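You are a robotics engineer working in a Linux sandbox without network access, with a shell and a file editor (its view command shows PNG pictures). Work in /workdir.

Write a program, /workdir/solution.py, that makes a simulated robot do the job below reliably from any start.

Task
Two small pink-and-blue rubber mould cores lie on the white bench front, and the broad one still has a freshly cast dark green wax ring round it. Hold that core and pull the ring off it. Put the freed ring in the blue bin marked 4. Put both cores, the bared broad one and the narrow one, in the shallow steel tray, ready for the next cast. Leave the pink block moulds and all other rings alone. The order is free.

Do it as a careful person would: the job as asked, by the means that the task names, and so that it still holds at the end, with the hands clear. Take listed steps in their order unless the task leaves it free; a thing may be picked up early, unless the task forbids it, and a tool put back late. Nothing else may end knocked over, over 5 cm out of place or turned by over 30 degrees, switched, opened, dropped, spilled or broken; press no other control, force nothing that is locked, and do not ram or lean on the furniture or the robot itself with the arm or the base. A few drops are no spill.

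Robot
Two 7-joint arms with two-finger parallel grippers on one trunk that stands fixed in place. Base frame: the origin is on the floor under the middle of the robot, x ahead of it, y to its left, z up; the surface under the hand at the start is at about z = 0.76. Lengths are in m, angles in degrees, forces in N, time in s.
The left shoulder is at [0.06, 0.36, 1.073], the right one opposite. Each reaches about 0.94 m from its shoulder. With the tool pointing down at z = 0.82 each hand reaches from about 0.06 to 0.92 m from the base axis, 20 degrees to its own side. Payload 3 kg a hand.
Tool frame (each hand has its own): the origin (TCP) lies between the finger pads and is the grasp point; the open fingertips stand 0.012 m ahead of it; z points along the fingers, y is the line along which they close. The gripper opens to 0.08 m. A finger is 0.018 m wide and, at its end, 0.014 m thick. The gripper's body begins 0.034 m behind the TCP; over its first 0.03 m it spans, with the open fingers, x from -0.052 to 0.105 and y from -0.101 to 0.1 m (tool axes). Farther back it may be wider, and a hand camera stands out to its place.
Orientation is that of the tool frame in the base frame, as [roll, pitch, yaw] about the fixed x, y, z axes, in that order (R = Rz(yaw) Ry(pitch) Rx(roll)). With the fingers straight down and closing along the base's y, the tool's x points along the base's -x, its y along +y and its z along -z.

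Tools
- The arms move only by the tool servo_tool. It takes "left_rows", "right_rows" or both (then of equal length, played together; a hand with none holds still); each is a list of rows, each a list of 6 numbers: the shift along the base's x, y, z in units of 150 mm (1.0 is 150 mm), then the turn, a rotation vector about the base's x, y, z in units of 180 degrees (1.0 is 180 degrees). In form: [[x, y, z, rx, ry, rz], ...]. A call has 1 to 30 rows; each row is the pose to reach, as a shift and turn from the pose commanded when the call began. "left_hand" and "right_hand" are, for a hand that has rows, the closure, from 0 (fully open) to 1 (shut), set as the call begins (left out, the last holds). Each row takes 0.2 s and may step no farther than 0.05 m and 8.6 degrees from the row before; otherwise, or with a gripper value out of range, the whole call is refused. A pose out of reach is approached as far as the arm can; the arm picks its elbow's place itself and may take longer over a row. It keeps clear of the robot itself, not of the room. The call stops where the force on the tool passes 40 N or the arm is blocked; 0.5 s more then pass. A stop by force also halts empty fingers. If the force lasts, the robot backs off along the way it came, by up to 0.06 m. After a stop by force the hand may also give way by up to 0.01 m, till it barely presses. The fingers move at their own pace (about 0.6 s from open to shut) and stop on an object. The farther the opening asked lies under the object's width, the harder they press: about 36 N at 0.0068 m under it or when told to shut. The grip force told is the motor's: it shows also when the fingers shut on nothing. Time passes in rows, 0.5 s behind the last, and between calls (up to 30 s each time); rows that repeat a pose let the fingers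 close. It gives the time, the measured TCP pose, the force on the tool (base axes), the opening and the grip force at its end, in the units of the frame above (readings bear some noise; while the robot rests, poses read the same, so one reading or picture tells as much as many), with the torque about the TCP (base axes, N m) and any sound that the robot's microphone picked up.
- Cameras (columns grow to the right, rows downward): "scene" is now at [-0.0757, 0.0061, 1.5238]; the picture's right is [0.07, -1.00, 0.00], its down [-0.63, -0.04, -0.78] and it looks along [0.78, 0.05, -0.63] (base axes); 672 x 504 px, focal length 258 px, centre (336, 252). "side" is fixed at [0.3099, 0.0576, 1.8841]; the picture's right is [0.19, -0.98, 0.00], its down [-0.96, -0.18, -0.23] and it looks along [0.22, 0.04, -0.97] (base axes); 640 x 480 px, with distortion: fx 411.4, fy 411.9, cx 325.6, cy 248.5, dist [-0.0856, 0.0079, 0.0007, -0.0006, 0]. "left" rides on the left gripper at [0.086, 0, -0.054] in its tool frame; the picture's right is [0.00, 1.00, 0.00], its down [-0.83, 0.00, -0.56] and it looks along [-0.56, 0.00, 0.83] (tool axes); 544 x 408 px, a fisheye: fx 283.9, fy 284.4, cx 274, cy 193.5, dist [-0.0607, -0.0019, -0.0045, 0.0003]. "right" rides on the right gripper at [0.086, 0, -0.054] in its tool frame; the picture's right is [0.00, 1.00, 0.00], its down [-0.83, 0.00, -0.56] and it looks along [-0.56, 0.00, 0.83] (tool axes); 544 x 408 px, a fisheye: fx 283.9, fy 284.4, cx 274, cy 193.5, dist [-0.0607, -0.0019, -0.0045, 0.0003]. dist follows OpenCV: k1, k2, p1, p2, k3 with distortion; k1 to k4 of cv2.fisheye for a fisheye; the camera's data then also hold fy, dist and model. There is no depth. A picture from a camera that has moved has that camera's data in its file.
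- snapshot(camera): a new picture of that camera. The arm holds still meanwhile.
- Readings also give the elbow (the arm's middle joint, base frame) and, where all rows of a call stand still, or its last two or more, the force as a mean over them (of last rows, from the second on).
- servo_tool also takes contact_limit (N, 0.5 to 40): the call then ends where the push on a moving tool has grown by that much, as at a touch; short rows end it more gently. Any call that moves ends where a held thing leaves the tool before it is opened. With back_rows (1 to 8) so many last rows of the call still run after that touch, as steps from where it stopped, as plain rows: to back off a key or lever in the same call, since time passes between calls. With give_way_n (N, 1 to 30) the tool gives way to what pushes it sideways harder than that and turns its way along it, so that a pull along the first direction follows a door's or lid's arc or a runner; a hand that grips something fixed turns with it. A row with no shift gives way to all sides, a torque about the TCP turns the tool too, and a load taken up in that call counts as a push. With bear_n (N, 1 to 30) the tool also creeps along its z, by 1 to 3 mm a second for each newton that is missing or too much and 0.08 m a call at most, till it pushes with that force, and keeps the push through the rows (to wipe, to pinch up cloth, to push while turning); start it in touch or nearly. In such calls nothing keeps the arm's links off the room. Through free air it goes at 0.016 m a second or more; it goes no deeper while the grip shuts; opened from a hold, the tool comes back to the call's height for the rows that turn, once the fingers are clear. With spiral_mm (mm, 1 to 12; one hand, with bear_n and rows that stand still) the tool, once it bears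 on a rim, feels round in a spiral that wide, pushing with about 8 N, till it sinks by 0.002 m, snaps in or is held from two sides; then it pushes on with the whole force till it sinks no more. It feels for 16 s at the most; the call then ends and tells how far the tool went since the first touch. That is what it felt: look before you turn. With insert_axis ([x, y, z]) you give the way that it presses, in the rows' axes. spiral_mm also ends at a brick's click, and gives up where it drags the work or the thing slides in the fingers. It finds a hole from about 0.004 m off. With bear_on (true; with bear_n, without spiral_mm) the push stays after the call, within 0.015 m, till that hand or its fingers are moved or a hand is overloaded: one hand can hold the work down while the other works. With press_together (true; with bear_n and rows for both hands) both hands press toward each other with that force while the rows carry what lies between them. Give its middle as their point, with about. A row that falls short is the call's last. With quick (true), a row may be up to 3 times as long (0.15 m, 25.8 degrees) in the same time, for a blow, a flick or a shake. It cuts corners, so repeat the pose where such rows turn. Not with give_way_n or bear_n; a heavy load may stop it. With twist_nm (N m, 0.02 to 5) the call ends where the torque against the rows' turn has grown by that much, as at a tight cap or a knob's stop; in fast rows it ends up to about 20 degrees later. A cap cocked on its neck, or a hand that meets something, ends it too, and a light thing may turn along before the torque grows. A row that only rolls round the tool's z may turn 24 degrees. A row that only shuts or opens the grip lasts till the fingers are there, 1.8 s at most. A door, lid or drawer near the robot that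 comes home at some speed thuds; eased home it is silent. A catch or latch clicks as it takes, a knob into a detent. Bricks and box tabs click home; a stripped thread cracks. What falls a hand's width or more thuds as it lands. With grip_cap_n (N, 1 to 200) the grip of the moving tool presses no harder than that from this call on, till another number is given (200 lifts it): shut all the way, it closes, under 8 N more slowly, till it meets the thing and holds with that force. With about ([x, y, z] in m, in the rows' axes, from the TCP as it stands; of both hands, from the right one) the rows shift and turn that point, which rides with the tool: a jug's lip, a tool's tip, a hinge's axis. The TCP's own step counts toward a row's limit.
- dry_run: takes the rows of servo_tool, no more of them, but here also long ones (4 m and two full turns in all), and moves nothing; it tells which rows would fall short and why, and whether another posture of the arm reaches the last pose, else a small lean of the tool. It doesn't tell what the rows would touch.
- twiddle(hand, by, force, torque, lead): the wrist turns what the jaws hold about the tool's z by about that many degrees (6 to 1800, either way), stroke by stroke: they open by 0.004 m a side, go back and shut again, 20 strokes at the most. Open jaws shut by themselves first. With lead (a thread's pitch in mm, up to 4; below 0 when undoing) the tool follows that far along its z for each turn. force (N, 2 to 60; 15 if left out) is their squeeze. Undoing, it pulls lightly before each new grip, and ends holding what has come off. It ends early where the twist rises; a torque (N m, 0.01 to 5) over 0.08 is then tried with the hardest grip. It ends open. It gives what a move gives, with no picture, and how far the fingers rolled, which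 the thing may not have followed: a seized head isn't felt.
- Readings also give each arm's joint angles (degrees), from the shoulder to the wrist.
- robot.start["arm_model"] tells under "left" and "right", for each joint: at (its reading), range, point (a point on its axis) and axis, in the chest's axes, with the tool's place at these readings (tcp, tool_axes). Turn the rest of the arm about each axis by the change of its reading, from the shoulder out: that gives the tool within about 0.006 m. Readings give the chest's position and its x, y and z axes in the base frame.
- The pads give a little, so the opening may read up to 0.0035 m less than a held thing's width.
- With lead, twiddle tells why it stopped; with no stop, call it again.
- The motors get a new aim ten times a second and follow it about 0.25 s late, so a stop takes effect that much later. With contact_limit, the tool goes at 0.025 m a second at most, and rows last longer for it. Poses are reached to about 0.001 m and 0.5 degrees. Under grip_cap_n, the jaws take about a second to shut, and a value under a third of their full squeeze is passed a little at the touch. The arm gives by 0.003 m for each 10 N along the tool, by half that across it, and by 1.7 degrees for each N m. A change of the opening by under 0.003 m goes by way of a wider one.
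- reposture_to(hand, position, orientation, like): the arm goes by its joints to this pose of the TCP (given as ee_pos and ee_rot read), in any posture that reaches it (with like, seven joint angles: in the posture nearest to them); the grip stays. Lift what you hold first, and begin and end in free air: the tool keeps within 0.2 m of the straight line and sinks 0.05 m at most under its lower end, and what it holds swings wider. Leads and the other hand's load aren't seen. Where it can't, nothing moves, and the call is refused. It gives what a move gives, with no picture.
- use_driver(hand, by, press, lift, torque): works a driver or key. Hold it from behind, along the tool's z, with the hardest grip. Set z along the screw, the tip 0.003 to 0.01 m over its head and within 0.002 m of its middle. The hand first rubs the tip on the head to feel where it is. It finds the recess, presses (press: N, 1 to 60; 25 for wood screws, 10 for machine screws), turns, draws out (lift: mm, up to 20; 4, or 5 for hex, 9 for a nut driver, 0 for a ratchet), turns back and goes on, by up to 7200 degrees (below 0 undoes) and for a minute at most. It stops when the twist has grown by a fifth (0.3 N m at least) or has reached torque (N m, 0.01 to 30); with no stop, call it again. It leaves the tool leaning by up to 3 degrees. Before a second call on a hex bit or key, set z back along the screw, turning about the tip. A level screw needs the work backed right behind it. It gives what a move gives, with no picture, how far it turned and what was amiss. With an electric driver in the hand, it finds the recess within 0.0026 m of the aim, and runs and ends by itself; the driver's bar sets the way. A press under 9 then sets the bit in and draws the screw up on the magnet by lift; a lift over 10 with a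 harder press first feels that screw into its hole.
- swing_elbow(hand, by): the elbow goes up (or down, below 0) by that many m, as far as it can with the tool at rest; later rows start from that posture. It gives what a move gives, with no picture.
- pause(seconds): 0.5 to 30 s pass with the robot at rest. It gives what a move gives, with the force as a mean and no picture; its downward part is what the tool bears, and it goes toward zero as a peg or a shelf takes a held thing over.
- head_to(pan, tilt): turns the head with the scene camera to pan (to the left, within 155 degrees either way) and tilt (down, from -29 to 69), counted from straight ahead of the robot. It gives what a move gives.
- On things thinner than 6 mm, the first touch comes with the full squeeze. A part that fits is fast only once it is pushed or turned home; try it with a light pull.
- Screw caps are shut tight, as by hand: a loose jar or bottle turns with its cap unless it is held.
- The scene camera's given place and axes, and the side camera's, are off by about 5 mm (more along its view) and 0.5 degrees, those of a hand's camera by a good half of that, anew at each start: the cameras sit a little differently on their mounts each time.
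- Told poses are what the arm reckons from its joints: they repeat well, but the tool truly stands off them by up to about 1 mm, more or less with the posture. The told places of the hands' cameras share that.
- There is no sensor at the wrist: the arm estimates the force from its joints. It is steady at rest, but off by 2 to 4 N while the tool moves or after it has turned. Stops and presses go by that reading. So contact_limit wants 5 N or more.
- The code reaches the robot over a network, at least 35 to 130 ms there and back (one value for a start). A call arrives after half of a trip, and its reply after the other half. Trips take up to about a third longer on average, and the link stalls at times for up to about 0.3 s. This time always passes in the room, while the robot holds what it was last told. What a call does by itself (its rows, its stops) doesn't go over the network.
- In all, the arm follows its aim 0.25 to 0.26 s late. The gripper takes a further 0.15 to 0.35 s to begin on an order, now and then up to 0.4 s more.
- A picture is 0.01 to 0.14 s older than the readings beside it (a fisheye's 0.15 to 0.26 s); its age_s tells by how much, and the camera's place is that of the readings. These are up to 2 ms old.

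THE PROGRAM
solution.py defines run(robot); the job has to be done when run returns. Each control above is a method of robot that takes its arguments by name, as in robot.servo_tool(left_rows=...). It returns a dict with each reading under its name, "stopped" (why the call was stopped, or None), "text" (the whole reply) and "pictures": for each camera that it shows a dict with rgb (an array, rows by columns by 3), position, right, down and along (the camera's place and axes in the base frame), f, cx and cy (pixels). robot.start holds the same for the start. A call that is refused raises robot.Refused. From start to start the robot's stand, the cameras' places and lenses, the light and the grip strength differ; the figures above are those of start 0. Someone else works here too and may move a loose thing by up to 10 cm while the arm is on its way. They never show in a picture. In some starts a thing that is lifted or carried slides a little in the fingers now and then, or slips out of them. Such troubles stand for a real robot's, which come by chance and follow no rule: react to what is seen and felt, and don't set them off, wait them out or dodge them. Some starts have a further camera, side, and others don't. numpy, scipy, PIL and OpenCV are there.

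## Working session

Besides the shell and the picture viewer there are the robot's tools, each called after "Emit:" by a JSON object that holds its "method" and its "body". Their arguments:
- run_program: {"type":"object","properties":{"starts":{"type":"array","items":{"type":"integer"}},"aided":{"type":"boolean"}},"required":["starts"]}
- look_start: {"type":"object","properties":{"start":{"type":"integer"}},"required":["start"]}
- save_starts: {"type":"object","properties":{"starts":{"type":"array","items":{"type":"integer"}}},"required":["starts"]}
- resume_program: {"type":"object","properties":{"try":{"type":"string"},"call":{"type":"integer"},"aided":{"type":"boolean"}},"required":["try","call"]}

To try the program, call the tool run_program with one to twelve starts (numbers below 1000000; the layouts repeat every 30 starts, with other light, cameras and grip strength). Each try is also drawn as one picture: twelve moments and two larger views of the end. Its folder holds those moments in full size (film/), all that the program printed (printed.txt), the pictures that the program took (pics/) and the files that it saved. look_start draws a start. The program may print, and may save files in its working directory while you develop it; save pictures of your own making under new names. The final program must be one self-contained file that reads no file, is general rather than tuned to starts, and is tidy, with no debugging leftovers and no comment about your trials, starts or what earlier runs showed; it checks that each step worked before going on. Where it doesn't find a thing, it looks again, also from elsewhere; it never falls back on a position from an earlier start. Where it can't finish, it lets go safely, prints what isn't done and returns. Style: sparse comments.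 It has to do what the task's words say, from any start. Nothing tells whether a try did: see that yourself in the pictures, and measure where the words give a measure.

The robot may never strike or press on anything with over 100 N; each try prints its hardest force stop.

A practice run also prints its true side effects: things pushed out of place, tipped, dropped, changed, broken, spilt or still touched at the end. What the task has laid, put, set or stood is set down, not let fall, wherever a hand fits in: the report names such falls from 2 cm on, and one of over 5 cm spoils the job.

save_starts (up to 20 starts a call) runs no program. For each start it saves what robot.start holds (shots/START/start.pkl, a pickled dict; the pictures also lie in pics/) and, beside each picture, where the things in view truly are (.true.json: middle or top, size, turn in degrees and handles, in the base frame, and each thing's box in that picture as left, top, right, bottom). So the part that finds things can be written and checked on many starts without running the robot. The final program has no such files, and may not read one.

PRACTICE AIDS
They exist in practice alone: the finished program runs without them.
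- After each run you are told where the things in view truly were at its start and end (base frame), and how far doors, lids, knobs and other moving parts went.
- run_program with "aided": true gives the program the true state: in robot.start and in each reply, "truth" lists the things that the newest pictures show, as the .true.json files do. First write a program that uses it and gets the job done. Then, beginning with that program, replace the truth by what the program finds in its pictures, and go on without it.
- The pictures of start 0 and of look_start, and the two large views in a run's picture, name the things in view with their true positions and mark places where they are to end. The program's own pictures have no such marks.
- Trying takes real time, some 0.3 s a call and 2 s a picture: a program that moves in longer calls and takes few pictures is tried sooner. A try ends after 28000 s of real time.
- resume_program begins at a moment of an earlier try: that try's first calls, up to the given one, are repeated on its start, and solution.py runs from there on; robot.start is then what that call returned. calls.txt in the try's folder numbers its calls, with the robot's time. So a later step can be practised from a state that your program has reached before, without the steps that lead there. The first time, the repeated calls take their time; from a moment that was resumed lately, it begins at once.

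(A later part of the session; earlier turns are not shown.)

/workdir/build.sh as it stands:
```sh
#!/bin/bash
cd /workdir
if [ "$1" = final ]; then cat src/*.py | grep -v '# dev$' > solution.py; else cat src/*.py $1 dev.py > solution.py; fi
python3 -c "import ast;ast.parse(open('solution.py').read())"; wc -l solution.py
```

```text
truly, at the end (base frame, m): broad mould core middle [0.377, 0.245, 0.769], turned -179.0 degrees; freshly cast wax ring middle [0.709, 0.002, 0.868], turned -177.0 degrees; parts bin marked four top [0.78, -0.009, 0.864], turned -100.0 degrees; steel ring tray top [0.39, 0.22, 0.763], turned -90.0 degrees; narrow mould core middle [0.393, 0.198, 0.769], turned -90.0 degrees; emergency stop middle [0.605, -0.437, 1.057], slid to 0.0 (shut 0.0, open 0.007); power switch middle [0.595, -0.428, 0.964], turned to 90.0 degrees (shut 0.0, open 90.0); heat key middle [0.647, -0.391, 0.989], slid to -0.0 (shut 0.0, open 0.002); zero key middle [0.642, -0.387, 0.963], slid to -0.0 (shut 0.0, open 0.002); work card middle [0.445, 0.486, 0.76], its own corners [[0.434, 0.576, 0.76], [0.364, 0.445, 0.761], [0.457, 0.396, 0.76], [0.527, 0.527, 0.76]], 100% lying open; sample case lid middle [0.374, 0.655, 0.789], turned to -0.0 degrees (shut 0.0, open 105.0); fan key middle [0.666, -0.369, 0.989], slid to -0.0 (shut 0.0, open 0.002); time minus key middle [0.662, -0.365, 0.963], slid to -0.0 (shut 0.0, open 0.002); sample case middle [0.375, 0.655, 0.773], turned -90.0 degrees; ring mould middle [0.508, 0.575, 0.77], turned -87.0 degrees; back key middle [0.686, -0.347, 0.989], slid to -0.0 (shut 0.0, open 0.002)
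truly, parts that move: emergency stop slides from 0 (shut) to 7 (open) mm: 0 at the start, 0 to 0 on the way, 0 at the end; back key slides from 0 (shut) to 2 (open) mm: -0 at the start, -0 to -0 on the way, -0 at the end; stop key slides from 0 (shut) to 2 (open) mm: -0 at the start, -0 to -0 on the way, -0 at the end; fan key slides from 0 (shut) to 2 (open) mm: -0 at the start, -0 to -0 on the way, -0 at the end; power switch turns from 0 (shut) to 90 (open) degrees: 90 at the start, 90 to 90 on the way, 90 at the end; heat key slides from 0 (shut) to 2 (open) mm: -0 at the start, -0 to -0 on the way, -0 at the end; zero key slides from 0 (shut) to 2 (open) mm: -0 at the start, -0 to -0 on the way, -0 at the end; time minus key slides from 0 (shut) to 2 (open) mm: -0 at the start, -0 to -0 on the way, -0 at the end
Done.

start 662607: the program ran to its end; ended at 209 s after 144 calls; force stops 0; side effects: none; picture: runs/023_start662607/film.png
truly, at the start (base frame, m): broad mould core middle [0.448, -0.042, 0.769], turned 22.0 degrees; freshly cast wax ring middle [0.452, -0.026, 0.772], turned 22.0 degrees; parts bin marked four top [0.83, -0.058, 0.864], turned -100.0 degrees; steel ring tray top [0.44, 0.17, 0.763], turned -90.0 degrees; narrow mould core middle [0.512, -0.124, 0.766], turned -79.0 degrees; emergency stop middle [0.655, -0.487, 1.057], slid to 0.0 (shut 0.0, open 0.007); heat key middle [0.697, -0.44, 0.989], slid to -0.0 (shut 0.0, open 0.002); fan key middle [0.717, -0.418, 0.989], slid to -0.0 (shut 0.0, open 0.002); back key middle [0.736, -0.397, 0.989], slid to -0.0 (shut 0.0, open 0.002); stop key middle [0.756, -0.375, 0.989], slid to -0.0 (shut 0.0, open 0.002); zero key middle [0.693, -0.437, 0.963], slid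 to -0.0 (shut 0.0, open 0.002); power switch middle [0.645, -0.478, 0.964], turned to 90.0 degrees (shut 0.0, open 90.0); time minus key middle [0.712, -0.415, 0.963], slid to -0.0 (shut 0.0, open 0.002); start key middle [0.776, -0.353, 0.989], slid to -0.0 (shut 0.0, open 0.002); time plus key middle [0.732, -0.393, 0.963], slid to -0.0 (shut 0.0, open 0.002); temp minus key middle [0.752, -0.371, 0.963], slid to -0.0 (shut 0.0, open 0.002)
truly, at the end (base frame, m): broad mould core middle [0.449, 0.194, 0.769], turned 179.0 degrees; freshly cast wax ring middle [0.76, -0.054, 0.868], turned -177.0 degrees; parts bin marked four top [0.83, -0.058, 0.864], turned -100.0 degrees; steel ring tray top [0.44, 0.167, 0.763], turned -90.0 degrees; narrow mould core middle [0.441, 0.141, 0.769], turned -90.0 degrees; emergency stop middle [0.655, -0.487, 1.057], slid to 0.0 (shut 0.0, open 0.007); power switch middle [0.645, -0.478, 0.964], turned to 90.0 degrees (shut 0.0, open 90.0); sample case lid middle [0.424, 0.605, 0.789], turned to -0.0 degrees (shut 0.0, open 105.0); sample case middle [0.425, 0.605, 0.773], turned -90.0 degrees; work card middle [0.495, 0.436, 0.76], its own corners [[0.484, 0.526, 0.76], [0.414, 0.395, 0.761], [0.507, 0.346, 0.76], [0.576, 0.477, 0.76]], 100% lying open; heat key middle [0.697, -0.44, 0.989], slid to -0.0 (shut 0.0, open 0.002); zero key middle [0.693, -0.437, 0.963], slid to -0.0 (shut 0.0, open 0.002); wax ring middle [0.569, 0.526, 0.776], turned -87.0 degrees; ring mould middle [0.557, 0.525, 0.77], turned -87.0 degrees; fan key middle [0.717, -0.418, 0.989], slid to -0.0 (shut 0.0, open 0.002); mould top middle [0.545, 0.583, 0.769], turned -79.0 degrees
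truly, parts that move: emergency stop slides from 0 (shut) to 7 (open) mm: 0 at the start, 0 to 0 on the way, 0 at the end; heat key slides from 0 (shut) to 2 (open) mm: -0 at the start, -0 to -0 on the way, -0 at the end; fan key slides from 0 (shut) to 2 (open) mm: -0 at the start, -0 to -0 on the way, -0 at the end; back key slides from 0 (shut) to 2 (open) mm: -0 at the start, -0 to -0 on the way, -0 at the end; stop key slides from 0 (shut) to 2 (open) mm: -0 at the start, -0 to -0 on the way, -0 at the end; zero key slides from 0 (shut) to 2 (open) mm: -0 at the start, -0 to -0 on the way, -0 at the end; power switch turns from 0 (shut) to 90 (open) degrees: 90 at the start, 90 to 90 on the way, 90 at the end; time minus key slides from 0 (shut) to 2 (open) mm: -0 at the start, -0 to -0 on the way, -0 at the end
Setback: the left arm fell short.
Done.

start 141421: the program ran to its end; ended at 205 s after 141 calls; force stops 0; side effects: none; picture: runs/023_start141421/film.png
truly, at the start (base frame, m): broad mould core middle [0.448, -0.092, 0.769], turned 22.0 degrees; freshly cast wax ring middle [0.452, -0.076, 0.772], turned 22.0 degrees; parts bin marked four top [0.83, -0.109, 0.864], turned -100.0 degrees; steel ring tray top [0.44, 0.12, 0.763], turned -90.0 degrees; narrow mould core middle [0.512, -0.174, 0.766], turned -79.0 degrees; emergency stop middle [0.655, -0.537, 1.057], slid to 0.0 (shut 0.0, open 0.007); back key middle [0.736, -0.447, 0.989], slid to -0.0 (shut 0.0, open 0.002); stop key middle [0.756, -0.425, 0.989], slid to -0.0 (shut 0.0, open 0.002); fan key middle [0.716, -0.469, 0.989], slid to -0.0 (shut 0.0, open 0.002); start key middle [0.776, -0.403, 0.989], slid to -0.0 (shut 0.0, open 0.002); heat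 key middle [0.697, -0.491, 0.989], slid to -0.0 (shut 0.0, open 0.002); time plus key middle [0.732, -0.443, 0.963], slid to -0.0 (shut 0.0, open 0.002); temp minus key middle [0.752, -0.421, 0.963], slid to -0.0 (shut 0.0, open 0.002); time minus key middle [0.712, -0.465, 0.963], slid to -0.0 (shut 0.0, open 0.002); temp plus key middle [0.771, -0.399, 0.963], slid to -0.0 (shut 0.0, open 0.002); zero key middle [0.692, -0.487, 0.963], slid to -0.0 (shut 0.0, open 0.002)
truly, at the end (base frame, m): broad mould core middle [0.449, 0.146, 0.769], turned -180.0 degrees; freshly cast wax ring middle [0.759, -0.106, 0.868], turned -171.0 degrees; parts bin marked four top [0.83, -0.109, 0.864], turned -100.0 degrees; steel ring tray top [0.44, 0.12, 0.763], turned -90.0 degrees; narrow mould core middle [0.441, 0.098, 0.769], turned -90.0 degrees; emergency stop middle [0.655, -0.537, 1.057], slid to 0.0 (shut 0.0, open 0.007); sample case lid middle [0.424, 0.555, 0.789], turned to -0.0 degrees (shut 0.0, open 105.0); power switch middle [0.645, -0.528, 0.964], turned to 90.0 degrees (shut 0.0, open 90.0); sample case middle [0.425, 0.555, 0.773], turned -90.0 degrees; heat key middle [0.697, -0.491, 0.989], slid to -0.0 (shut 0.0, open 0.002); zero key middle [0.692, -0.487, 0.963], slid to -0.0 (shut 0.0, open 0.002); work card middle [0.495, 0.386, 0.76], its own corners [[0.484, 0.476, 0.76], [0.414, 0.345, 0.761], [0.507, 0.296, 0.76], [0.577, 0.426, 0.76]], 100% lying open; wax ring middle [0.569, 0.475, 0.776], turned -87.0 degrees; talc pouch middle [0.474, -0.296, 0.778]; ring mould middle [0.558, 0.475, 0.77], turned -87.0 degrees; mould top middle [0.545, 0.533, 0.769], turned -79.0 degrees
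truly, parts that move: emergency stop slides from 0 (shut) to 7 (open) mm: 0 at the start, 0 to 0 on the way, 0 at the end; back key slides from 0 (shut) to 2 (open) mm: -0 at the start, -0 to -0 on the way, -0 at the end; stop key slides from 0 (shut) to 2 (open) mm: -0 at the start, -0 to -0 on the way, -0 at the end; fan key slides from 0 (shut) to 2 (open) mm: -0 at the start, -0 to -0 on the way, -0 at the end; start key slides from 0 (shut) to 2 (open) mm: -0 at the start, -0 to -0 on the way, -0 at the end; heat key slides from 0 (shut) to 2 (open) mm: -0 at the start, -0 to -0 on the way, -0 at the end; time plus key slides from 0 (shut) to 2 (open) mm: -0 at the start, -0 to -0 on the way, -0 at the end; temp minus key slides from 0 (shut) to 2 (open) mm: -0 at the start, -0 to -0 on the way, -0 at the end
Done.

start 866025: the program ran to its end; ended at 204 s after 142 calls; force stops 0; side effects: none; picture: runs/023_start866025/film.png
truly, at the start (base frame, m): broad mould core middle [0.398, 0.008, 0.769], turned 22.0 degrees; freshly cast wax ring middle [0.402, 0.024, 0.772], turned 22.0 degrees; parts bin marked four top [0.78, -0.008, 0.864], turned -100.0 degrees; steel ring tray top [0.39, 0.22, 0.763], turned -90.0 degrees; narrow mould core middle [0.462, -0.074, 0.766], turned -79.0 degrees; stop key middle [0.706, -0.325, 0.989], slid to -0.0 (shut 0.0, open 0.002); start key middle [0.726, -0.303, 0.989], slid to -0.0 (shut 0.0, open 0.002); back key middle [0.686, -0.347, 0.989], slid to -0.0 (shut 0.0, open 0.002); emergency stop middle [0.605, -0.437, 1.057], slid to 0.0 (shut 0.0, open 0.007); fan key middle [0.667, -0.368, 0.989], slid to -0.0 (shut 0.0, open 0.002); temp minus key middle [0.702, -0.321, 0.963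], slid to -0.0 (shut 0.0, open 0.002); temp plus key middle [0.721, -0.299, 0.963], slid to -0.0 (shut 0.0, open 0.002); heat key middle [0.647, -0.39, 0.989], slid to -0.0 (shut 0.0, open 0.002); time plus key middle [0.682, -0.343, 0.963], slid to -0.0 (shut 0.0, open 0.002); time minus key middle [0.662, -0.365, 0.963], slid to -0.0 (shut 0.0, open 0.002); zero key middle [0.643, -0.387, 0.963], slid to -0.0 (shut 0.0, open 0.002)
truly, at the end (base frame, m): broad mould core middle [0.398, 0.248, 0.769], turned -179.0 degrees; freshly cast wax ring middle [0.709, -0.003, 0.868], turned -175.0 degrees; parts bin marked four top [0.78, -0.008, 0.864], turned -100.0 degrees; steel ring tray top [0.39, 0.22, 0.763], turned -90.0 degrees; narrow mould core middle [0.39, 0.194, 0.769], turned -90.0 degrees; emergency stop middle [0.605, -0.437, 1.057], slid to 0.0 (shut 0.0, open 0.007); power switch middle [0.595, -0.428, 0.964], turned to 90.0 degrees (shut 0.0, open 90.0); heat key middle [0.647, -0.39, 0.989], slid to -0.0 (shut 0.0, open 0.002); zero key middle [0.643, -0.387, 0.963], slid to -0.0 (shut 0.0, open 0.002); work card middle [0.445, 0.486, 0.76], its own corners [[0.434, 0.576, 0.76], [0.364, 0.445, 0.761], [0.457, 0.396, 0.76], [0.526, 0.527, 0.76]], 100% lying open; sample case lid middle [0.374, 0.655, 0.789], turned to -0.0 degrees (shut 0.0, open 105.0); fan key middle [0.667, -0.368, 0.989], slid to -0.0 (shut 0.0, open 0.002); time minus key middle [0.662, -0.365, 0.963], slid to -0.0 (shut 0.0, open 0.002); sample case middle [0.375, 0.655, 0.773], turned -90.0 degrees; wax ring middle [0.519, 0.576, 0.776], turned -87.0 degrees; ring mould middle [0.507, 0.575, 0.77], turned -87.0 degrees
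truly, parts that move: stop key slides from 0 (shut) to 2 (open) mm: -0 at the start, -0 to -0 on the way, -0 at the end; start key slides from 0 (shut) to 2 (open) mm: -0 at the start, -0 to -0 on the way, -0 at the end; back key slides from 0 (shut) to 2 (open) mm: -0 at the start, -0 to -0 on the way, -0 at the end; emergency stop slides from 0 (shut) to 7 (open) mm: 0 at the start, 0 to 0 on the way, 0 at the end; fan key slides from 0 (shut) to 2 (open) mm: -0 at the start, -0 to -0 on the way, -0 at the end; temp minus key slides from 0 (shut) to 2 (open) mm: -0 at the start, -0 to -0 on the way, -0 at the end; temp plus key slides from 0 (shut) to 2 (open) mm: -0 at the start, -0 to -0 on the way, -0 at the end; heat key slides from 0 (shut) to 2 (open) mm: -0 at the start, -0 to -0 on the way, -0 at the end
Done.

start 70711: the program ran to its end; ended at 202 s after 141 calls; force stops 0; side effects: none; picture: runs/023_start70711/film.png
truly, at the start (base frame, m): broad mould core middle [0.448, -0.092, 0.769], turned 22.0 degrees; freshly cast wax ring middle [0.452, -0.076, 0.772], turned 22.0 degrees; parts bin marked four top [0.83, -0.108, 0.864], turned -100.0 degrees; steel ring tray top [0.44, 0.12, 0.763], turned -90.0 degrees; narrow mould core middle [0.512, -0.174, 0.766], turned -79.0 degrees; emergency stop middle [0.655, -0.537, 1.057], slid to 0.0 (shut 0.0, open 0.007); heat key middle [0.697, -0.49, 0.989], slid to -0.0 (shut 0.0, open 0.002); fan key middle [0.717, -0.468, 0.989], slid to -0.0 (shut 0.0, open 0.002); back key middle [0.736, -0.447, 0.989], slid to -0.0 (shut 0.0, open 0.002); power switch middle [0.645, -0.528, 0.964], turned to 90.0 degrees (shut 0.0, open 90.0); stop key middle [0.756, -0.425, 0.989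], slid to -0.0 (shut 0.0, open 0.002); zero key middle [0.693, -0.487, 0.963], slid to -0.0 (shut 0.0, open 0.002); time minus key middle [0.712, -0.465, 0.963], slid to -0.0 (shut 0.0, open 0.002); time plus key middle [0.732, -0.443, 0.963], slid to -0.0 (shut 0.0, open 0.002); start key middle [0.776, -0.403, 0.989], slid to -0.0 (shut 0.0, open 0.002); wax ring middle [0.823, 0.178, 0.896], turned -16.0 degrees
truly, at the end (base frame, m): broad mould core middle [0.448, 0.143, 0.769], turned -179.0 degrees; freshly cast wax ring middle [0.76, -0.097, 0.868], turned -173.0 degrees; parts bin marked four top [0.83, -0.108, 0.864], turned -100.0 degrees; steel ring tray top [0.44, 0.12, 0.763], turned -90.0 degrees; narrow mould core middle [0.441, 0.095, 0.769], turned -90.0 degrees; emergency stop middle [0.655, -0.537, 1.057], slid to 0.0 (shut 0.0, open 0.007); sample case lid middle [0.424, 0.555, 0.789], turned to -0.0 degrees (shut 0.0, open 105.0); power switch middle [0.645, -0.528, 0.964], turned to 90.0 degrees (shut 0.0, open 90.0); sample case middle [0.425, 0.555, 0.773], turned -90.0 degrees; heat key middle [0.697, -0.49, 0.989], slid to -0.0 (shut 0.0, open 0.002); zero key middle [0.693, -0.487, 0.963], slid to -0.0 (shut 0.0, open 0.002); work card middle [0.495, 0.386, 0.76], its own corners [[0.484, 0.476, 0.76], [0.414, 0.345, 0.761], [0.507, 0.296, 0.76], [0.576, 0.427, 0.76]], 100% lying open; wax ring middle [0.569, 0.476, 0.776], turned -87.0 degrees; talc pouch middle [0.474, -0.296, 0.778]; ring mould middle [0.557, 0.475, 0.77], turned -87.0 degrees; mould top middle [0.545, 0.533, 0.769], turned -79.0 degrees
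truly, parts that move: emergency stop slides from 0 (shut) to 7 (open) mm: 0 at the start, 0 to 0 on the way, 0 at the end; heat key slides from 0 (shut) to 2 (open) mm: -0 at the start, -0 to -0 on the way, -0 at the end; fan key slides from 0 (shut) to 2 (open) mm: -0 at the start, -0 to -0 on the way, -0 at the end; back key slides from 0 (shut) to 2 (open) mm: -0 at the start, -0 to -0 on the way, -0 at the end; power switch turns from 0 (shut) to 90 (open) degrees: 90 at the start, 90 to 90 on the way, 90 at the end; stop key slides from 0 (shut) to 2 (open) mm: -0 at the start, -0 to -0 on the way, -0 at the end; zero key slides from 0 (shut) to 2 (open) mm: -0 at the start, -0 to -0 on the way, -0 at the end; time minus key slides from 0 (shut) to 2 (open) mm: -0 at the start, -0 to -0 on the way, -0 at the end
Done.

start 999331: the program ran to its end; ended at 213 s after 141 calls; force stops 0; side effects: none; picture: runs/023_start999331/film.png
truly, at the start (base frame, m): broad mould core middle [0.448, -0.092, 0.769], turned 22.0 degrees; freshly cast wax ring middle [0.452, -0.076, 0.772], turned 22.0 degrees; parts bin marked four top [0.83, -0.109, 0.864], turned -100.0 degrees; steel ring tray top [0.44, 0.12, 0.763], turned -90.0 degrees; narrow mould core middle [0.512, -0.174, 0.766], turned -79.0 degrees; emergency stop middle [0.655, -0.537, 1.057], slid to 0.0 (shut 0.0, open 0.007); back key middle [0.736, -0.447, 0.989], slid to -0.0 (shut 0.0, open 0.002); stop key middle [0.756, -0.425, 0.989], slid to -0.0 (shut 0.0, open 0.002); fan key middle [0.716, -0.469, 0.989], slid to -0.0 (shut 0.0, open 0.002); start key middle [0.776, -0.403, 0.989], slid to -0.0 (shut 0.0, open 0.002); heat key middle [0.697, -0.491, 0.989],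 slid to -0.0 (shut 0.0, open 0.002); time plus key middle [0.732, -0.443, 0.963], slid to -0.0 (shut 0.0, open 0.002); temp minus key middle [0.752, -0.421, 0.963], slid to -0.0 (shut 0.0, open 0.002); time minus key middle [0.712, -0.465, 0.963], slid to -0.0 (shut 0.0, open 0.002); temp plus key middle [0.771, -0.399, 0.963], slid to -0.0 (shut 0.0, open 0.002); zero key middle [0.692, -0.487, 0.963], slid to -0.0 (shut 0.0, open 0.002)
truly, at the end (base frame, m): broad mould core middle [0.449, 0.153, 0.769], turned -178.0 degrees; freshly cast wax ring middle [0.76, -0.108, 0.868], turned -175.0 degrees; parts bin marked four top [0.83, -0.109, 0.864], turned -100.0 degrees; steel ring tray top [0.44, 0.12, 0.763], turned -90.0 degrees; narrow mould core middle [0.443, 0.098, 0.769], turned -90.0 degrees; emergency stop middle [0.655, -0.537, 1.057], slid to 0.0 (shut 0.0, open 0.007); sample case lid middle [0.424, 0.555, 0.789], turned to -0.0 degrees (shut 0.0, open 105.0); power switch middle [0.645, -0.528, 0.964], turned to 90.0 degrees (shut 0.0, open 90.0); sample case middle [0.425, 0.555, 0.773], turned -90.0 degrees; heat key middle [0.697, -0.491, 0.989], slid to -0.0 (shut 0.0, open 0.002); zero key middle [0.692, -0.487, 0.963], slid to -0.0 (shut 0.0, open 0.002); work card middle [0.495, 0.386, 0.76], its own corners [[0.484, 0.476, 0.76], [0.414, 0.345, 0.761], [0.507, 0.296, 0.76], [0.577, 0.426, 0.76]], 100% lying open; wax ring middle [0.569, 0.475, 0.776], turned -87.0 degrees; talc pouch middle [0.474, -0.296, 0.778]; ring mould middle [0.558, 0.475, 0.77], turned -87.0 degrees; mould top middle [0.545, 0.533, 0.769], turned -79.0 degrees
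truly, parts that move: emergency stop slides from 0 (shut) to 7 (open) mm: 0 at the start, 0 to 0 on the way, 0 at the end; back key slides from 0 (shut) to 2 (open) mm: -0 at the start, -0 to -0 on the way, -0 at the end; stop key slides from 0 (shut) to 2 (open) mm: -0 at the start, -0 to -0 on the way, -0 at the end; fan key slides from 0 (shut) to 2 (open) mm: -0 at the start, -0 to -0 on the way, -0 at the end; start key slides from 0 (shut) to 2 (open) mm: -0 at the start, -0 to -0 on the way, -0 at the end; heat key slides from 0 (shut) to 2 (open) mm: -0 at the start, -0 to -0 on the way, -0 at the end; time plus key slides from 0 (shut) to 2 (open) mm: -0 at the start, -0 to -0 on the way, -0 at the end; temp minus key slides from 0 (shut) to 2 (open) mm: -0 at the start, -0 to -0 on the way, -0 at the end
Done.

start 55554: the program ran to its end; ended at 202 s after 141 calls; force stops 0; side effects: none; picture: runs/023_start55554/film.png
truly, at the start (base frame, m): broad mould core middle [0.448, 0.008, 0.769], turned 22.0 degrees; freshly cast wax ring middle [0.452, 0.024, 0.772], turned 22.0 degrees; parts bin marked four top [0.83, -0.008, 0.864], turned -100.0 degrees; steel ring tray top [0.44, 0.22, 0.763], turned -90.0 degrees; narrow mould core middle [0.512, -0.074, 0.766], turned -79.0 degrees; emergency stop middle [0.655, -0.437, 1.057], slid to 0.0 (shut 0.0, open 0.007); fan key middle [0.717, -0.368, 0.989], slid to -0.0 (shut 0.0, open 0.002); heat key middle [0.697, -0.39, 0.989], slid to -0.0 (shut 0.0, open 0.002); back key middle [0.736, -0.347, 0.989], slid to -0.0 (shut 0.0, open 0.002); stop key middle [0.756, -0.325, 0.989], slid to -0.0 (shut 0.0, open 0.002); start key middle [0.776, -0.303, 0.989], slid to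 -0.0 (shut 0.0, open 0.002); time minus key middle [0.712, -0.365, 0.963], slid to -0.0 (shut 0.0, open 0.002); zero key middle [0.693, -0.387, 0.963], slid to -0.0 (shut 0.0, open 0.002); time plus key middle [0.732, -0.343, 0.963], slid to -0.0 (shut 0.0, open 0.002); power switch middle [0.645, -0.428, 0.964], turned to 90.0 degrees (shut 0.0, open 90.0); temp minus key middle [0.752, -0.321, 0.963], slid to -0.0 (shut 0.0, open 0.002)
truly, at the end (base frame, m): broad mould core middle [0.45, 0.246, 0.769], turned -179.0 degrees; freshly cast wax ring middle [0.758, -0.007, 0.868], turned -173.0 degrees; parts bin marked four top [0.831, -0.008, 0.864], turned -100.0 degrees; steel ring tray top [0.44, 0.22, 0.763], turned -90.0 degrees; narrow mould core middle [0.442, 0.193, 0.769], turned -90.0 degrees; emergency stop middle [0.655, -0.437, 1.057], slid to 0.0 (shut 0.0, open 0.007); power switch middle [0.645, -0.428, 0.964], turned to 90.0 degrees (shut 0.0, open 90.0); sample case lid middle [0.424, 0.655, 0.789], turned to -0.0 degrees (shut 0.0, open 105.0); work card middle [0.495, 0.486, 0.76], its own corners [[0.484, 0.576, 0.76], [0.414, 0.445, 0.761], [0.507, 0.396, 0.76], [0.576, 0.527, 0.76]], 100% lying open; sample case middle [0.425, 0.655, 0.773], turned -90.0 degrees; heat key middle [0.697, -0.39, 0.989], slid to -0.0 (shut 0.0, open 0.002); zero key middle [0.693, -0.387, 0.963], slid to -0.0 (shut 0.0, open 0.002); wax ring middle [0.569, 0.576, 0.776], turned -87.0 degrees; ring mould middle [0.557, 0.575, 0.77], turned -87.0 degrees; fan key middle [0.717, -0.368, 0.989], slid to -0.0 (shut 0.0, open 0.002); time minus key middle [0.712, -0.365, 0.963], slid to -0.0 (shut 0.0, open 0.002)
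truly, parts that move: emergency stop slides from 0 (shut) to 7 (open) mm: 0 at the start, 0 to 0 on the way, 0 at the end; fan key slides from 0 (shut) to 2 (open) mm: -0 at the start, -0 to -0 on the way, -0 at the end; heat key slides from 0 (shut) to 2 (open) mm: -0 at the start, -0 to -0 on the way, -0 at the end; back key slides from 0 (shut) to 2 (open) mm: -0 at the start, -0 to -0 on the way, -0 at the end; stop key slides from 0 (shut) to 2 (open) mm: -0 at the start, -0 to -0 on the way, -0 at the end; start key slides from 0 (shut) to 2 (open) mm: -0 at the start, -0 to -0 on the way, -0 at the end; time minus key slides from 0 (shut) to 2 (open) mm: -0 at the start, -0 to -0 on the way, -0 at the end; zero key slides from 0 (shut) to 2 (open) mm: -0 at the start, -0 to -0 on the way, -0 at the end
Done.

start 408246: the program ran to its end; ended at 202 s after 141 calls; force stops 0; side effects: none; picture: runs/023_start408246/film.png
truly, at the start (base frame, m): broad mould core middle [0.448, -0.092, 0.769], turned 22.0 degrees; freshly cast wax ring middle [0.452, -0.076, 0.772], turned 22.0 degrees; parts bin marked four top [0.83, -0.108, 0.864], turned -100.0 degrees; steel ring tray top [0.44, 0.12, 0.763], turned -90.0 degrees; narrow mould core middle [0.512, -0.174, 0.766], turned -79.0 degrees; emergency stop middle [0.655, -0.537, 1.057], slid to 0.0 (shut 0.0, open 0.007); heat key middle [0.697, -0.49, 0.989], slid to -0.0 (shut 0.0, open 0.002); fan key middle [0.717, -0.468, 0.989], slid to -0.0 (shut 0.0, open 0.002); back key middle [0.736, -0.447, 0.989], slid to -0.0 (shut 0.0, open 0.002); stop key middle [0.756, -0.425, 0.989], slid to -0.0 (shut 0.0, open 0.002); power switch middle [0.645, -0.528, 0.964], turned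 to 90.0 degrees (shut 0.0, open 90.0); zero key middle [0.693, -0.487, 0.963], slid to -0.0 (shut 0.0, open 0.002); time minus key middle [0.712, -0.465, 0.963], slid to -0.0 (shut 0.0, open 0.002); start key middle [0.776, -0.403, 0.989], slid to -0.0 (shut 0.0, open 0.002); time plus key middle [0.732, -0.443, 0.963], slid to -0.0 (shut 0.0, open 0.002); temp minus key middle [0.752, -0.421, 0.963], slid to -0.0 (shut 0.0, open 0.002)
truly, at the end (base frame, m): broad mould core middle [0.439, 0.144, 0.769], turned -179.0 degrees; freshly cast wax ring middle [0.76, -0.104, 0.868], turned -176.0 degrees; parts bin marked four top [0.831, -0.108, 0.864], turned -100.0 degrees; steel ring tray top [0.44, 0.12, 0.763], turned -90.0 degrees; narrow mould core middle [0.444, 0.096, 0.769], turned -90.0 degrees; emergency stop middle [0.655, -0.537, 1.057], slid to 0.0 (shut 0.0, open 0.007); sample case lid middle [0.424, 0.555, 0.789], turned to -0.0 degrees (shut 0.0, open 105.0); power switch middle [0.645, -0.528, 0.964], turned to 90.0 degrees (shut 0.0, open 90.0); sample case middle [0.425, 0.555, 0.773], turned -90.0 degrees; heat key middle [0.697, -0.49, 0.989], slid to -0.0 (shut 0.0, open 0.002); zero key middle [0.693, -0.487, 0.963], slid to -0.0 (shut 0.0, open 0.002); work card middle [0.495, 0.386, 0.76], its own corners [[0.484, 0.476, 0.76], [0.414, 0.345, 0.761], [0.507, 0.296, 0.76], [0.576, 0.427, 0.76]], 100% lying open; wax ring middle [0.569, 0.476, 0.776], turned -87.0 degrees; talc pouch middle [0.474, -0.296, 0.778]; ring mould middle [0.557, 0.475, 0.77], turned -87.0 degrees; mould top middle [0.545, 0.533, 0.769], turned -79.0 degrees
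truly, parts that move: emergency stop slides from 0 (shut) to 7 (open) mm: 0 at the start, 0 to 0 on the way, 0 at the end; heat key slides from 0 (shut) to 2 (open) mm: -0 at the start, -0 to -0 on the way, -0 at the end; fan key slides from 0 (shut) to 2 (open) mm: -0 at the start, -0 to -0 on the way, -0 at the end; back key slides from 0 (shut) to 2 (open) mm: -0 at the start, -0 to -0 on the way, -0 at the end; stop key slides from 0 (shut) to 2 (open) mm: -0 at the start, -0 to -0 on the way, -0 at the end; power switch turns from 0 (shut) to 90 (open) degrees: 90 at the start, 90 to 90 on the way, 90 at the end; zero key slides from 0 (shut) to 2 (open) mm: -0 at the start, -0 to -0 on the way, -0 at the end; time minus key slides from 0 (shut) to 2 (open) mm: -0 at the start, -0 to -0 on the way, -0 at the end
Done.

start 823547: the program ran to its end; ended at 203 s after 141 calls; force stops 0; side effects: none; picture: runs/023_start823547/film.png
truly, at the start (base frame, m): broad mould core middle [0.498, -0.042, 0.769], turned 22.0 degrees; freshly cast wax ring middle [0.502, -0.026, 0.772], turned 22.0 degrees; parts bin marked four top [0.88, -0.059, 0.864], turned -100.0 degrees; steel ring tray top [0.49, 0.17, 0.763], turned -90.0 degrees; narrow mould core middle [0.562, -0.124, 0.766], turned -79.0 degrees; emergency stop middle [0.705, -0.487, 1.057], slid to 0.0 (shut 0.0, open 0.007); fan key middle [0.766, -0.419, 0.989], slid to -0.0 (shut 0.0, open 0.002); heat key middle [0.747, -0.441, 0.989], slid to -0.0 (shut 0.0, open 0.002); back key middle [0.786, -0.397, 0.989], slid to -0.0 (shut 0.0, open 0.002); stop key middle [0.806, -0.375, 0.989], slid to -0.0 (shut 0.0, open 0.002); time minus key middle [0.762, -0.415, 0.963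], slid to -0.0 (shut 0.0, open 0.002); zero key middle [0.742, -0.437, 0.963], slid to -0.0 (shut 0.0, open 0.002); power switch middle [0.695, -0.478, 0.964], turned to 90.0 degrees (shut 0.0, open 90.0); time plus key middle [0.782, -0.393, 0.963], slid to -0.0 (shut 0.0, open 0.002); start key middle [0.826, -0.353, 0.989], slid to -0.0 (shut 0.0, open 0.002); temp minus key middle [0.802, -0.371, 0.963], slid to -0.0 (shut 0.0, open 0.002)
truly, at the end (base frame, m): broad mould core middle [0.477, 0.197, 0.769], turned -179.0 degrees; freshly cast wax ring middle [0.811, -0.055, 0.868], turned -175.0 degrees; parts bin marked four top [0.88, -0.059, 0.864], turned -100.0 degrees; steel ring tray top [0.49, 0.171, 0.763], turned -90.0 degrees; narrow mould core middle [0.491, 0.15, 0.769], turned -90.0 degrees; sample case lid middle [0.474, 0.605, 0.789], turned to -0.0 degrees (shut 0.0, open 105.0); emergency stop middle [0.705, -0.487, 1.057], slid to 0.0 (shut 0.0, open 0.007); sample case middle [0.475, 0.605, 0.773], turned -90.0 degrees; power switch middle [0.695, -0.478, 0.964], turned to 90.0 degrees (shut 0.0, open 90.0); work card middle [0.545, 0.436, 0.76], its own corners [[0.534, 0.526, 0.76], [0.464, 0.395, 0.761], [0.557, 0.346, 0.76], [0.627, 0.476, 0.76]], 100% lying open; wax ring middle [0.619, 0.525, 0.776], turned -87.0 degrees; ring mould middle [0.608, 0.525, 0.77], turned -87.0 degrees; heat key middle [0.747, -0.441, 0.989], slid to -0.0 (shut 0.0, open 0.002); zero key middle [0.742, -0.437, 0.963], slid to -0.0 (shut 0.0, open 0.002); mould top middle [0.595, 0.583, 0.769], turned -79.0 degrees; talc pouch middle [0.524, -0.246, 0.778]
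truly, parts that move: emergency stop slides from 0 (shut) to 7 (open) mm: 0 at the start, 0 to 0 on the way, 0 at the end; fan key slides from 0 (shut) to 2 (open) mm: -0 at the start, -0 to -0 on the way, -0 at the end; heat key slides from 0 (shut) to 2 (open) mm: -0 at the start, -0 to -0 on the way, -0 at the end; back key slides from 0 (shut) to 2 (open) mm: -0 at the start, -0 to -0 on the way, -0 at the end; stop key slides from 0 (shut) to 2 (open) mm: -0 at the start, -0 to -0 on the way, -0 at the end; time minus key slides from 0 (shut) to 2 (open) mm: -0 at the start, -0 to -0 on the way, -0 at the end; zero key slides from 0 (shut) to 2 (open) mm: -0 at the start, -0 to -0 on the way, -0 at the end; power switch turns from 0 (shut) to 90 (open) degrees: 90 at the start, 90 to 90 on the way, 90 at the end
Done.
```

```bash
cd /workdir && ls runs/023_start662607 runs/023_start662607/pics runs/023_start662607/film | tr '\n' ' '; echo; cut -c1-150 runs/023_start662607/calls.txt | head -150; cat runs/023_start662607/printed.txt
```

```text
runs/023_start662607: calls.txt film film.png pics printed.txt solution.py  runs/023_start662607/film: 00_0s.png 01_19s.png 02_31s.png 03_49s.png 04_62s.png 05_84s.png 06_95s.png 07_117s.png 08_130s.png 09_156s.png 10_177s.png 11_209s.png  runs/023_start662607/pics: 000_left.json 000_left.png 000_right.json 000_right.png 000_scene.json 000_scene.png 000_side.json 000_side.png 005_left.json 005_left.png 008_left.json 008_left.png 013_right.json 013_right.png 017_right.json 017_right.png 021_right.json 021_right.png 024_right.json 024_right.png 028_right.json 028_right.png 032_right.json 032_right.png 035_right.json 035_right.png 039_right.json 039_right.png 042_right.json 042_right.png 047_right.json 047_right.png 051_right.json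 051_right.png 058_right.json 058_right.png 062_right.json 062_right.png 066_right.json 066_right.png 075_right.json 075_right.png 079_right.json 079_right.png 082_right.json 082_right.png 086_right.json 086_right.png 090_right.json 090_right.png 094_right.json 094_right.png 101_right.json 101_right.png 109_right.json 109_right.png 111_left.json 111_left.png 114_right.json 114_right.png 116_left.json 116_left.png 120_right.json 120_right.png 122_left.json 122_left.png 129_left.json 129_left.png 136_left.json 136_left.png 153_right.json 153_right.png 157_right.json 157_right.png 165_right.json 165_right.png 169_right.json 169_right.png 
1 2.8 s servo_tool
2 5.4 s servo_tool
3 6.4 s pause
4 6.5 s snapshot
5 8.0 s servo_tool
6 9.1 s pause
7 9.2 s snapshot
8 13.3 s servo_tool
9 15.9 s servo_tool
10 16.9 s pause
11 17.0 s snapshot
12 18.6 s servo_tool
13 19.6 s pause
14 19.7 s snapshot
15 23.3 s servo_tool
16 24.4 s pause
17 24.5 s snapshot
18 26.4 s servo_tool
19 27.5 s pause
20 27.6 s snapshot
21 30.5 s servo_tool
22 31.6 s pause
23 31.7 s snapshot
24 34.9 s servo_tool
25 35.9 s pause
26 36.0 s snapshot
27 39.0 s servo_tool
28 40.1 s pause
29 40.2 s snapshot
30 43.0 s servo_tool
31 44.1 s pause
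32 44.1 s snapshot
33 45.5 s servo_tool
34 46.6 s pause
35 46.6 s snapshot
36 48.8 s dry_run
37 50.0 s servo_tool
38 51.0 s pause
39 51.1 s snapshot
40 55.6 s servo_tool
41 56.6 s pause
42 56.7 s snapshot
43 59.0 s servo_tool
44 60.1 s servo_tool
45 61.5 s servo_tool
46 63.8 s servo_tool
47 64.8 s pause
48 64.9 s snapshot
49 68.2 s servo_tool
50 69.3 s pause
51 69.3 s snapshot
52 70.7 s dry_run
53 72.0 s servo_tool
54 73.1 s pause
55 73.2 s snapshot
56 76.9 s servo_tool
57 79.3 s servo_tool
58 80.4 s servo_tool
59 81.8 s servo_tool
60 83.6 s servo_tool
61 84.7 s pause
62 84.8 s snapshot
63 88.1 s servo_tool
64 89.2 s pause
65 89.2 s snapshot
66 91.3 s servo_tool
67 92.4 s pause
68 92.4 s snapshot
69 93.8 s servo_tool
70 94.9 s pause
71 95.0 s snapshot
72 97.1 s dry_run
73 98.5 s servo_tool
74 99.5 s pause
75 99.6 s snapshot
76 104.1 s servo_tool
77 105.1 s pause
78 105.2 s snapshot
79 107.5 s servo_tool
80 108.7 s servo_tool
81 109.9 s servo_tool
82 112.0 s servo_tool
83 113.2 s pause
84 113.3 s snapshot
85 115.0 s servo_tool
86 117.4 s servo_tool
87 121.2 s servo_tool
88 122.5 s servo_tool
89 123.6 s pause
90 123.6 s snapshot
91 124.7 s pause
92 124.8 s snapshot
93 126.3 s servo_tool
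94 127.3 s pause
95 127.4 s snapshot
96 128.5 s pause
97 128.6 s snapshot
98 130.2 s servo_tool
99 131.3 s pause
100 131.4 s snapshot
101 132.4 s pause
102 132.5 s snapshot
103 133.7 s servo_tool
104 135.1 s servo_tool
105 137.4 s servo_tool
106 138.6 s servo_tool
107 139.7 s pause
108 139.9 s snapshot
109 141.2 s servo_tool
110 145.0 s servo_tool
111 146.7 s servo_tool
112 147.8 s pause
113 147.9 s snapshot
114 148.7 s dry_run
115 150.5 s servo_tool
116 156.1 s servo_tool
117 159.0 s servo_tool
118 161.8 s servo_tool
119 163.0 s servo_tool
120 165.7 s servo_tool
121 168.3 s servo_tool
122 169.8 s servo_tool
123 174.2 s servo_tool
124 177.0 s reposture_to
125 179.4 s servo_tool
126 180.5 s pause
127 180.5 s snapshot
128 182.1 s dry_run
129 183.4 s servo_tool
130 184.5 s pause
131 184.6 s snapshot
132 188.3 s servo_tool
133 190.8 s servo_tool
134 192.2 s servo_tool
135 193.6 s servo_tool
136 195.4 s servo_tool
137 196.5 s pause
138 196.6 s snapshot
139 201.8 s servo_tool
140 202.8 s pause
141 202.9 s snapshot
142 204.8 s servo_tool
143 208.6 s servo_tool
Setback: the left arm fell short.
Done.
```

View /workdir/runs/023_start662607/film.png

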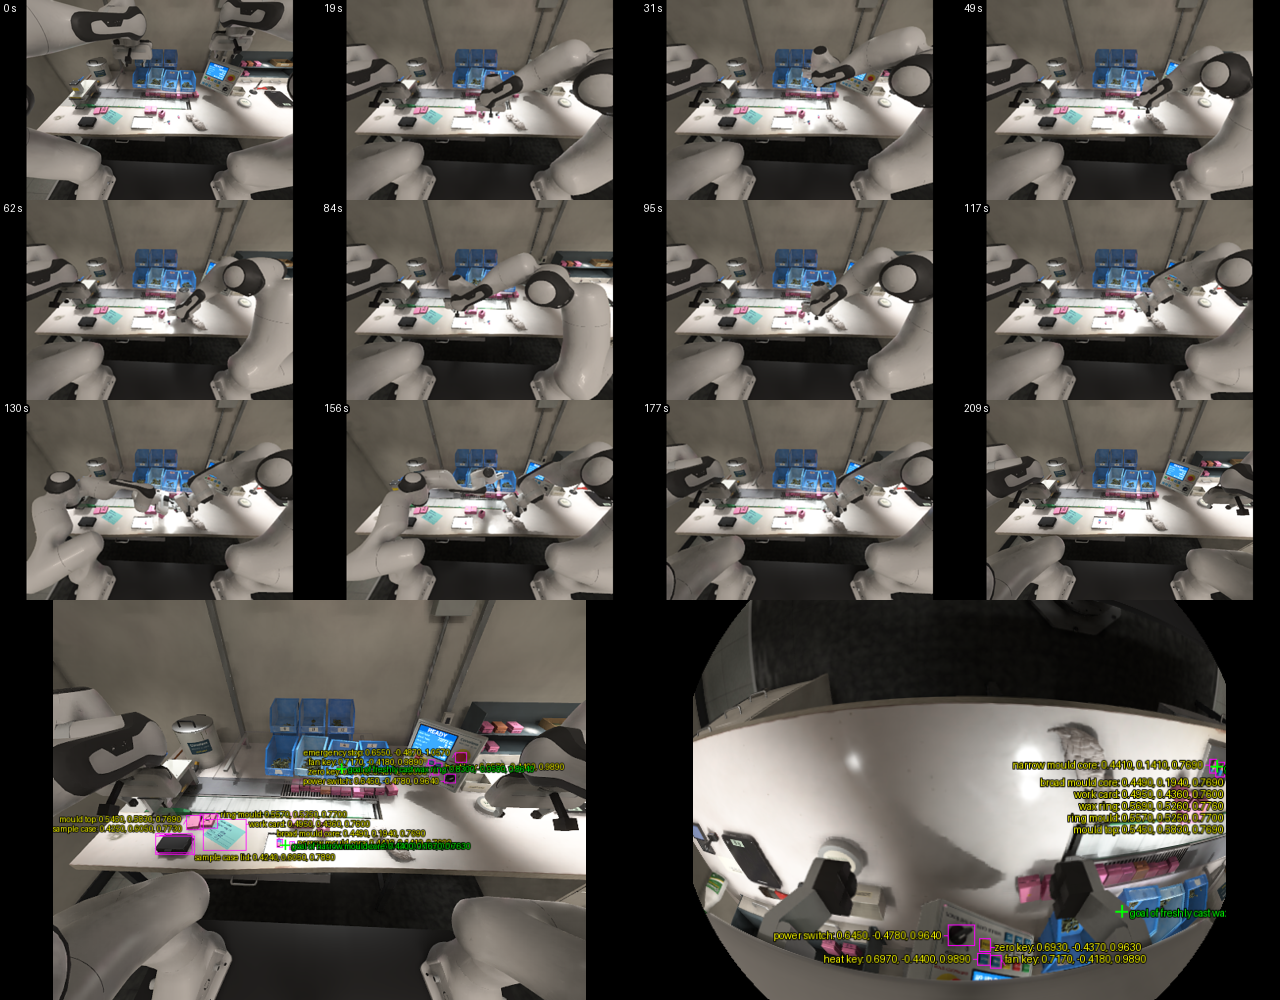

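```bash
cd /workdir && cat dev.py && ./build.sh
```

```text
# ---- development harness
import pickle as _pk, time as _tm, traceback as _tb
_F = None; _STEP = ['', 0]
def note(*a):
    global _F
    if a[0] == 'STEP': _STEP[:] = [a[1] + ' ' + a[2], 0]
    if _F is None: _F = open('log.txt', 'w')
    print(*[np.round(x, 4) if isinstance(x, (np.ndarray, float)) else x for x in a], file=_F, flush=True)
def tell(t):
    return f"{t.kind} m={t.match:.2f} {t.position.round(4)} ypr={Rotation.from_matrix(t.axes).as_euler('ZYX', degrees=True).round()} bot={t.bottom():.4f}"
_KEEP = ('broad mould core', 'narrow mould core', 'freshly cast wax ring')
class Logger:
    def __init__(s, r):
        s.r = r; s.start = r.start; s.Refused = r.Refused; s.n = 0; s.T = {}; s.truth(r.start); s.last = r.start
        s.faults = list(pick_fault()) if 'pick_fault' in globals() else []
        if 'pick_fault' in globals(): note('FAULTS', s.faults, _os.getcwd())
    def truth(s, o):
        for t in o.get('truth') or []:
            p = t.get('centre') or t.get('top'); k = t['name']
            if sum(u['name'] == k for u in o['truth']) > 1 or k in ('wax ring', 'ring mould', 'mould top'): continue
            new = (p, t.get('yaw'), t.get('tilt'))
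            if k in s.T and (np.abs(np.subtract(s.T[k][0], p)).max() > 0.0015) or (k not in s.T and k in _KEEP):
                note('      T', k, *new, t.get('foot_top_z'))
            elif k in s.T: continue
            s.T[k] = new
    def __getattr__(s, name):
        f = getattr(s.r, name)
        def call(**k):
            s.n += 1
            _STEP[1] += name == 'servo_tool'
            if s.faults and name == 'servo_tool' and tuple(_STEP) == s.faults[0][0]:
                _, h, share, more = s.faults.pop(0)
                key = 'left_rows' if 'left_rows' in k else 'right_rows'
                rows = np.array(k[key]); cut = int(len(rows) * share)
                if cut:
                    f(**{**k, key: rows[:cut].tolist()})
                    b = rows[cut - 1]
                    k[key] = [np.append(r[:3] - b[:3], (Rotation.from_rotvec(r[3:] * np.pi) * Rotation.from_rotvec(b[3:] * np.pi).inv()).as_rotvec() / np.pi).tolist() for r in rows[cut:]]
                f(**{h + '_rows': [[0.0] * 6], h + '_hand': float(np.clip(1 - (s.last[h + '_gripper_width'] + abs(more)) / 0.08, 0, 1))})
                if more < 0:
                    f(**k); k[key] = [[0.0] * 6]
                q = f(**{h + '_rows': [[0.0] * 6], h + '_hand': 1.0})
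                note('  FAULT', h, q[h + '_ee_pos'], q[h + '_gripper_width'], q.get('sound'))
            o = f(**k)
            if name == 'snapshot':
                if 'spoil' in globals(): spoil(o['pictures'][k['camera']], k['camera'])
                _pk.dump({**o, 'readings': {a: b for a, b in s.last.items() if a.startswith(('left_', 'right_'))}}, open('p%03d.pkl' % s.n, 'wb')); note('  #%d snap' % s.n, k['camera'])
            elif name == 'pause':
                s.last = o
                if o.get('sound') or o['stopped']: note('  pause', o.get('sound'), o['stopped'])
            elif name == 'dry_run':
                if 'short' in o['text']: note('  dry', o['text'][:200])
            elif 'left_ee_pos' in o:
                s.last = o
                h = k.get('hand') or ('left' if 'left_rows' in k else 'right')
                note('  #%d' % s.n, name[:5], h[0], len(k.get(h + '_rows', [])), 't', o['clock'], o[h + '_ee_pos'], np.round(o[h + '_ee_rot']).astype(int).tolist(), 'F', o[h + '_force'], 'w', o['left_gripper_width'], o['right_gripper_width'], 'q', np.round(o[h + '_joint angles']).astype(int).tolist(), (o['stopped'] or '').replace('the force on the tool changed by as much as was asked', 'TOUCH').split(';')[0], *[v for a, v in o.items() if 'sound' in a or 'heard' in a])
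            s.truth(o)
            return o
        return call
_run = run
def print(*a, **k):
    import builtins
    builtins.print(*a, **k)
    if not k: note('PRINT', *a)
def run(robot):
    try: _run(Logger(robot))
    except Exception:
        note(_tb.format_exc()); raise
1451 solution.py
```

Emit:
{"method": "run_program", "body": {"starts": [662607], "aided": true}}

```text
start 662607: the program ran to its end; ended at 207 s after 141 calls; force stops 0; side effects: none; picture: runs/024_start662607/film.png
truly, at the start (base frame, m): broad mould core middle [0.448, -0.042, 0.769], turned 22.0 degrees; freshly cast wax ring middle [0.452, -0.026, 0.772], turned 22.0 degrees; parts bin marked four top [0.83, -0.058, 0.864], turned -100.0 degrees; steel ring tray top [0.44, 0.17, 0.763], turned -90.0 degrees; narrow mould core middle [0.512, -0.124, 0.766], turned -79.0 degrees; emergency stop middle [0.655, -0.487, 1.057], slid to 0.0 (shut 0.0, open 0.007); heat key middle [0.697, -0.44, 0.989], slid to -0.0 (shut 0.0, open 0.002); fan key middle [0.717, -0.418, 0.989], slid to -0.0 (shut 0.0, open 0.002); back key middle [0.736, -0.397, 0.989], slid to -0.0 (shut 0.0, open 0.002); stop key middle [0.756, -0.375, 0.989], slid to -0.0 (shut 0.0, open 0.002); zero key middle [0.693, -0.437, 0.963], slid to -0.0 (shut 0.0, open 0.002); power switch middle [0.645, -0.478, 0.964], turned to 90.0 degrees (shut 0.0, open 90.0); time minus key middle [0.712, -0.415, 0.963], slid to -0.0 (shut 0.0, open 0.002); start key middle [0.776, -0.353, 0.989], slid to -0.0 (shut 0.0, open 0.002); time plus key middle [0.732, -0.393, 0.963], slid to -0.0 (shut 0.0, open 0.002); temp minus key middle [0.752, -0.371, 0.963], slid to -0.0 (shut 0.0, open 0.002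)
truly, at the end (base frame, m): broad mould core middle [0.438, 0.195, 0.769], turned 179.0 degrees; freshly cast wax ring middle [0.76, -0.054, 0.868], turned -176.0 degrees; parts bin marked four top [0.83, -0.058, 0.864], turned -100.0 degrees; steel ring tray top [0.44, 0.17, 0.763], turned -90.0 degrees; narrow mould core middle [0.443, 0.143, 0.769], turned -90.0 degrees; emergency stop middle [0.655, -0.487, 1.057], slid to 0.0 (shut 0.0, open 0.007); power switch middle [0.645, -0.478, 0.964], turned to 90.0 degrees (shut 0.0, open 90.0); sample case lid middle [0.424, 0.605, 0.789], turned to -0.0 degrees (shut 0.0, open 105.0); sample case middle [0.425, 0.605, 0.773], turned -90.0 degrees; work card middle [0.495, 0.436, 0.76], its own corners [[0.484, 0.526, 0.76], [0.414, 0.395, 0.761], [0.507, 0.346, 0.76], [0.576, 0.477, 0.76]], 100% lying open; heat key middle [0.697, -0.44, 0.989], slid to -0.0 (shut 0.0, open 0.002); zero key middle [0.693, -0.437, 0.963], slid to -0.0 (shut 0.0, open 0.002); wax ring middle [0.569, 0.526, 0.776], turned -87.0 degrees; ring mould middle [0.557, 0.525, 0.77], turned -87.0 degrees; fan key middle [0.717, -0.418, 0.989], slid to -0.0 (shut 0.0, open 0.002); mould top middle [0.545, 0.583, 0.769], turned -79.0 degrees
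truly, parts that move: emergency stop slides from 0 (shut) to 7 (open) mm: 0 at the start, 0 to 0 on the way, 0 at the end; heat key slides from 0 (shut) to 2 (open) mm: -0 at the start, -0 to -0 on the way, -0 at the end; fan key slides from 0 (shut) to 2 (open) mm: -0 at the start, -0 to -0 on the way, -0 at the end; back key slides from 0 (shut) to 2 (open) mm: -0 at the start, -0 to -0 on the way, -0 at the end; stop key slides from 0 (shut) to 2 (open) mm: -0 at the start, -0 to -0 on the way, -0 at the end; zero key slides from 0 (shut) to 2 (open) mm: -0 at the start, -0 to -0 on the way, -0 at the end; power switch turns from 0 (shut) to 90 (open) degrees: 90 at the start, 90 to 90 on the way, 90 at the end; time minus key slides from 0 (shut) to 2 (open) mm: -0 at the start, -0 to -0 on the way, -0 at the end
Done.
```

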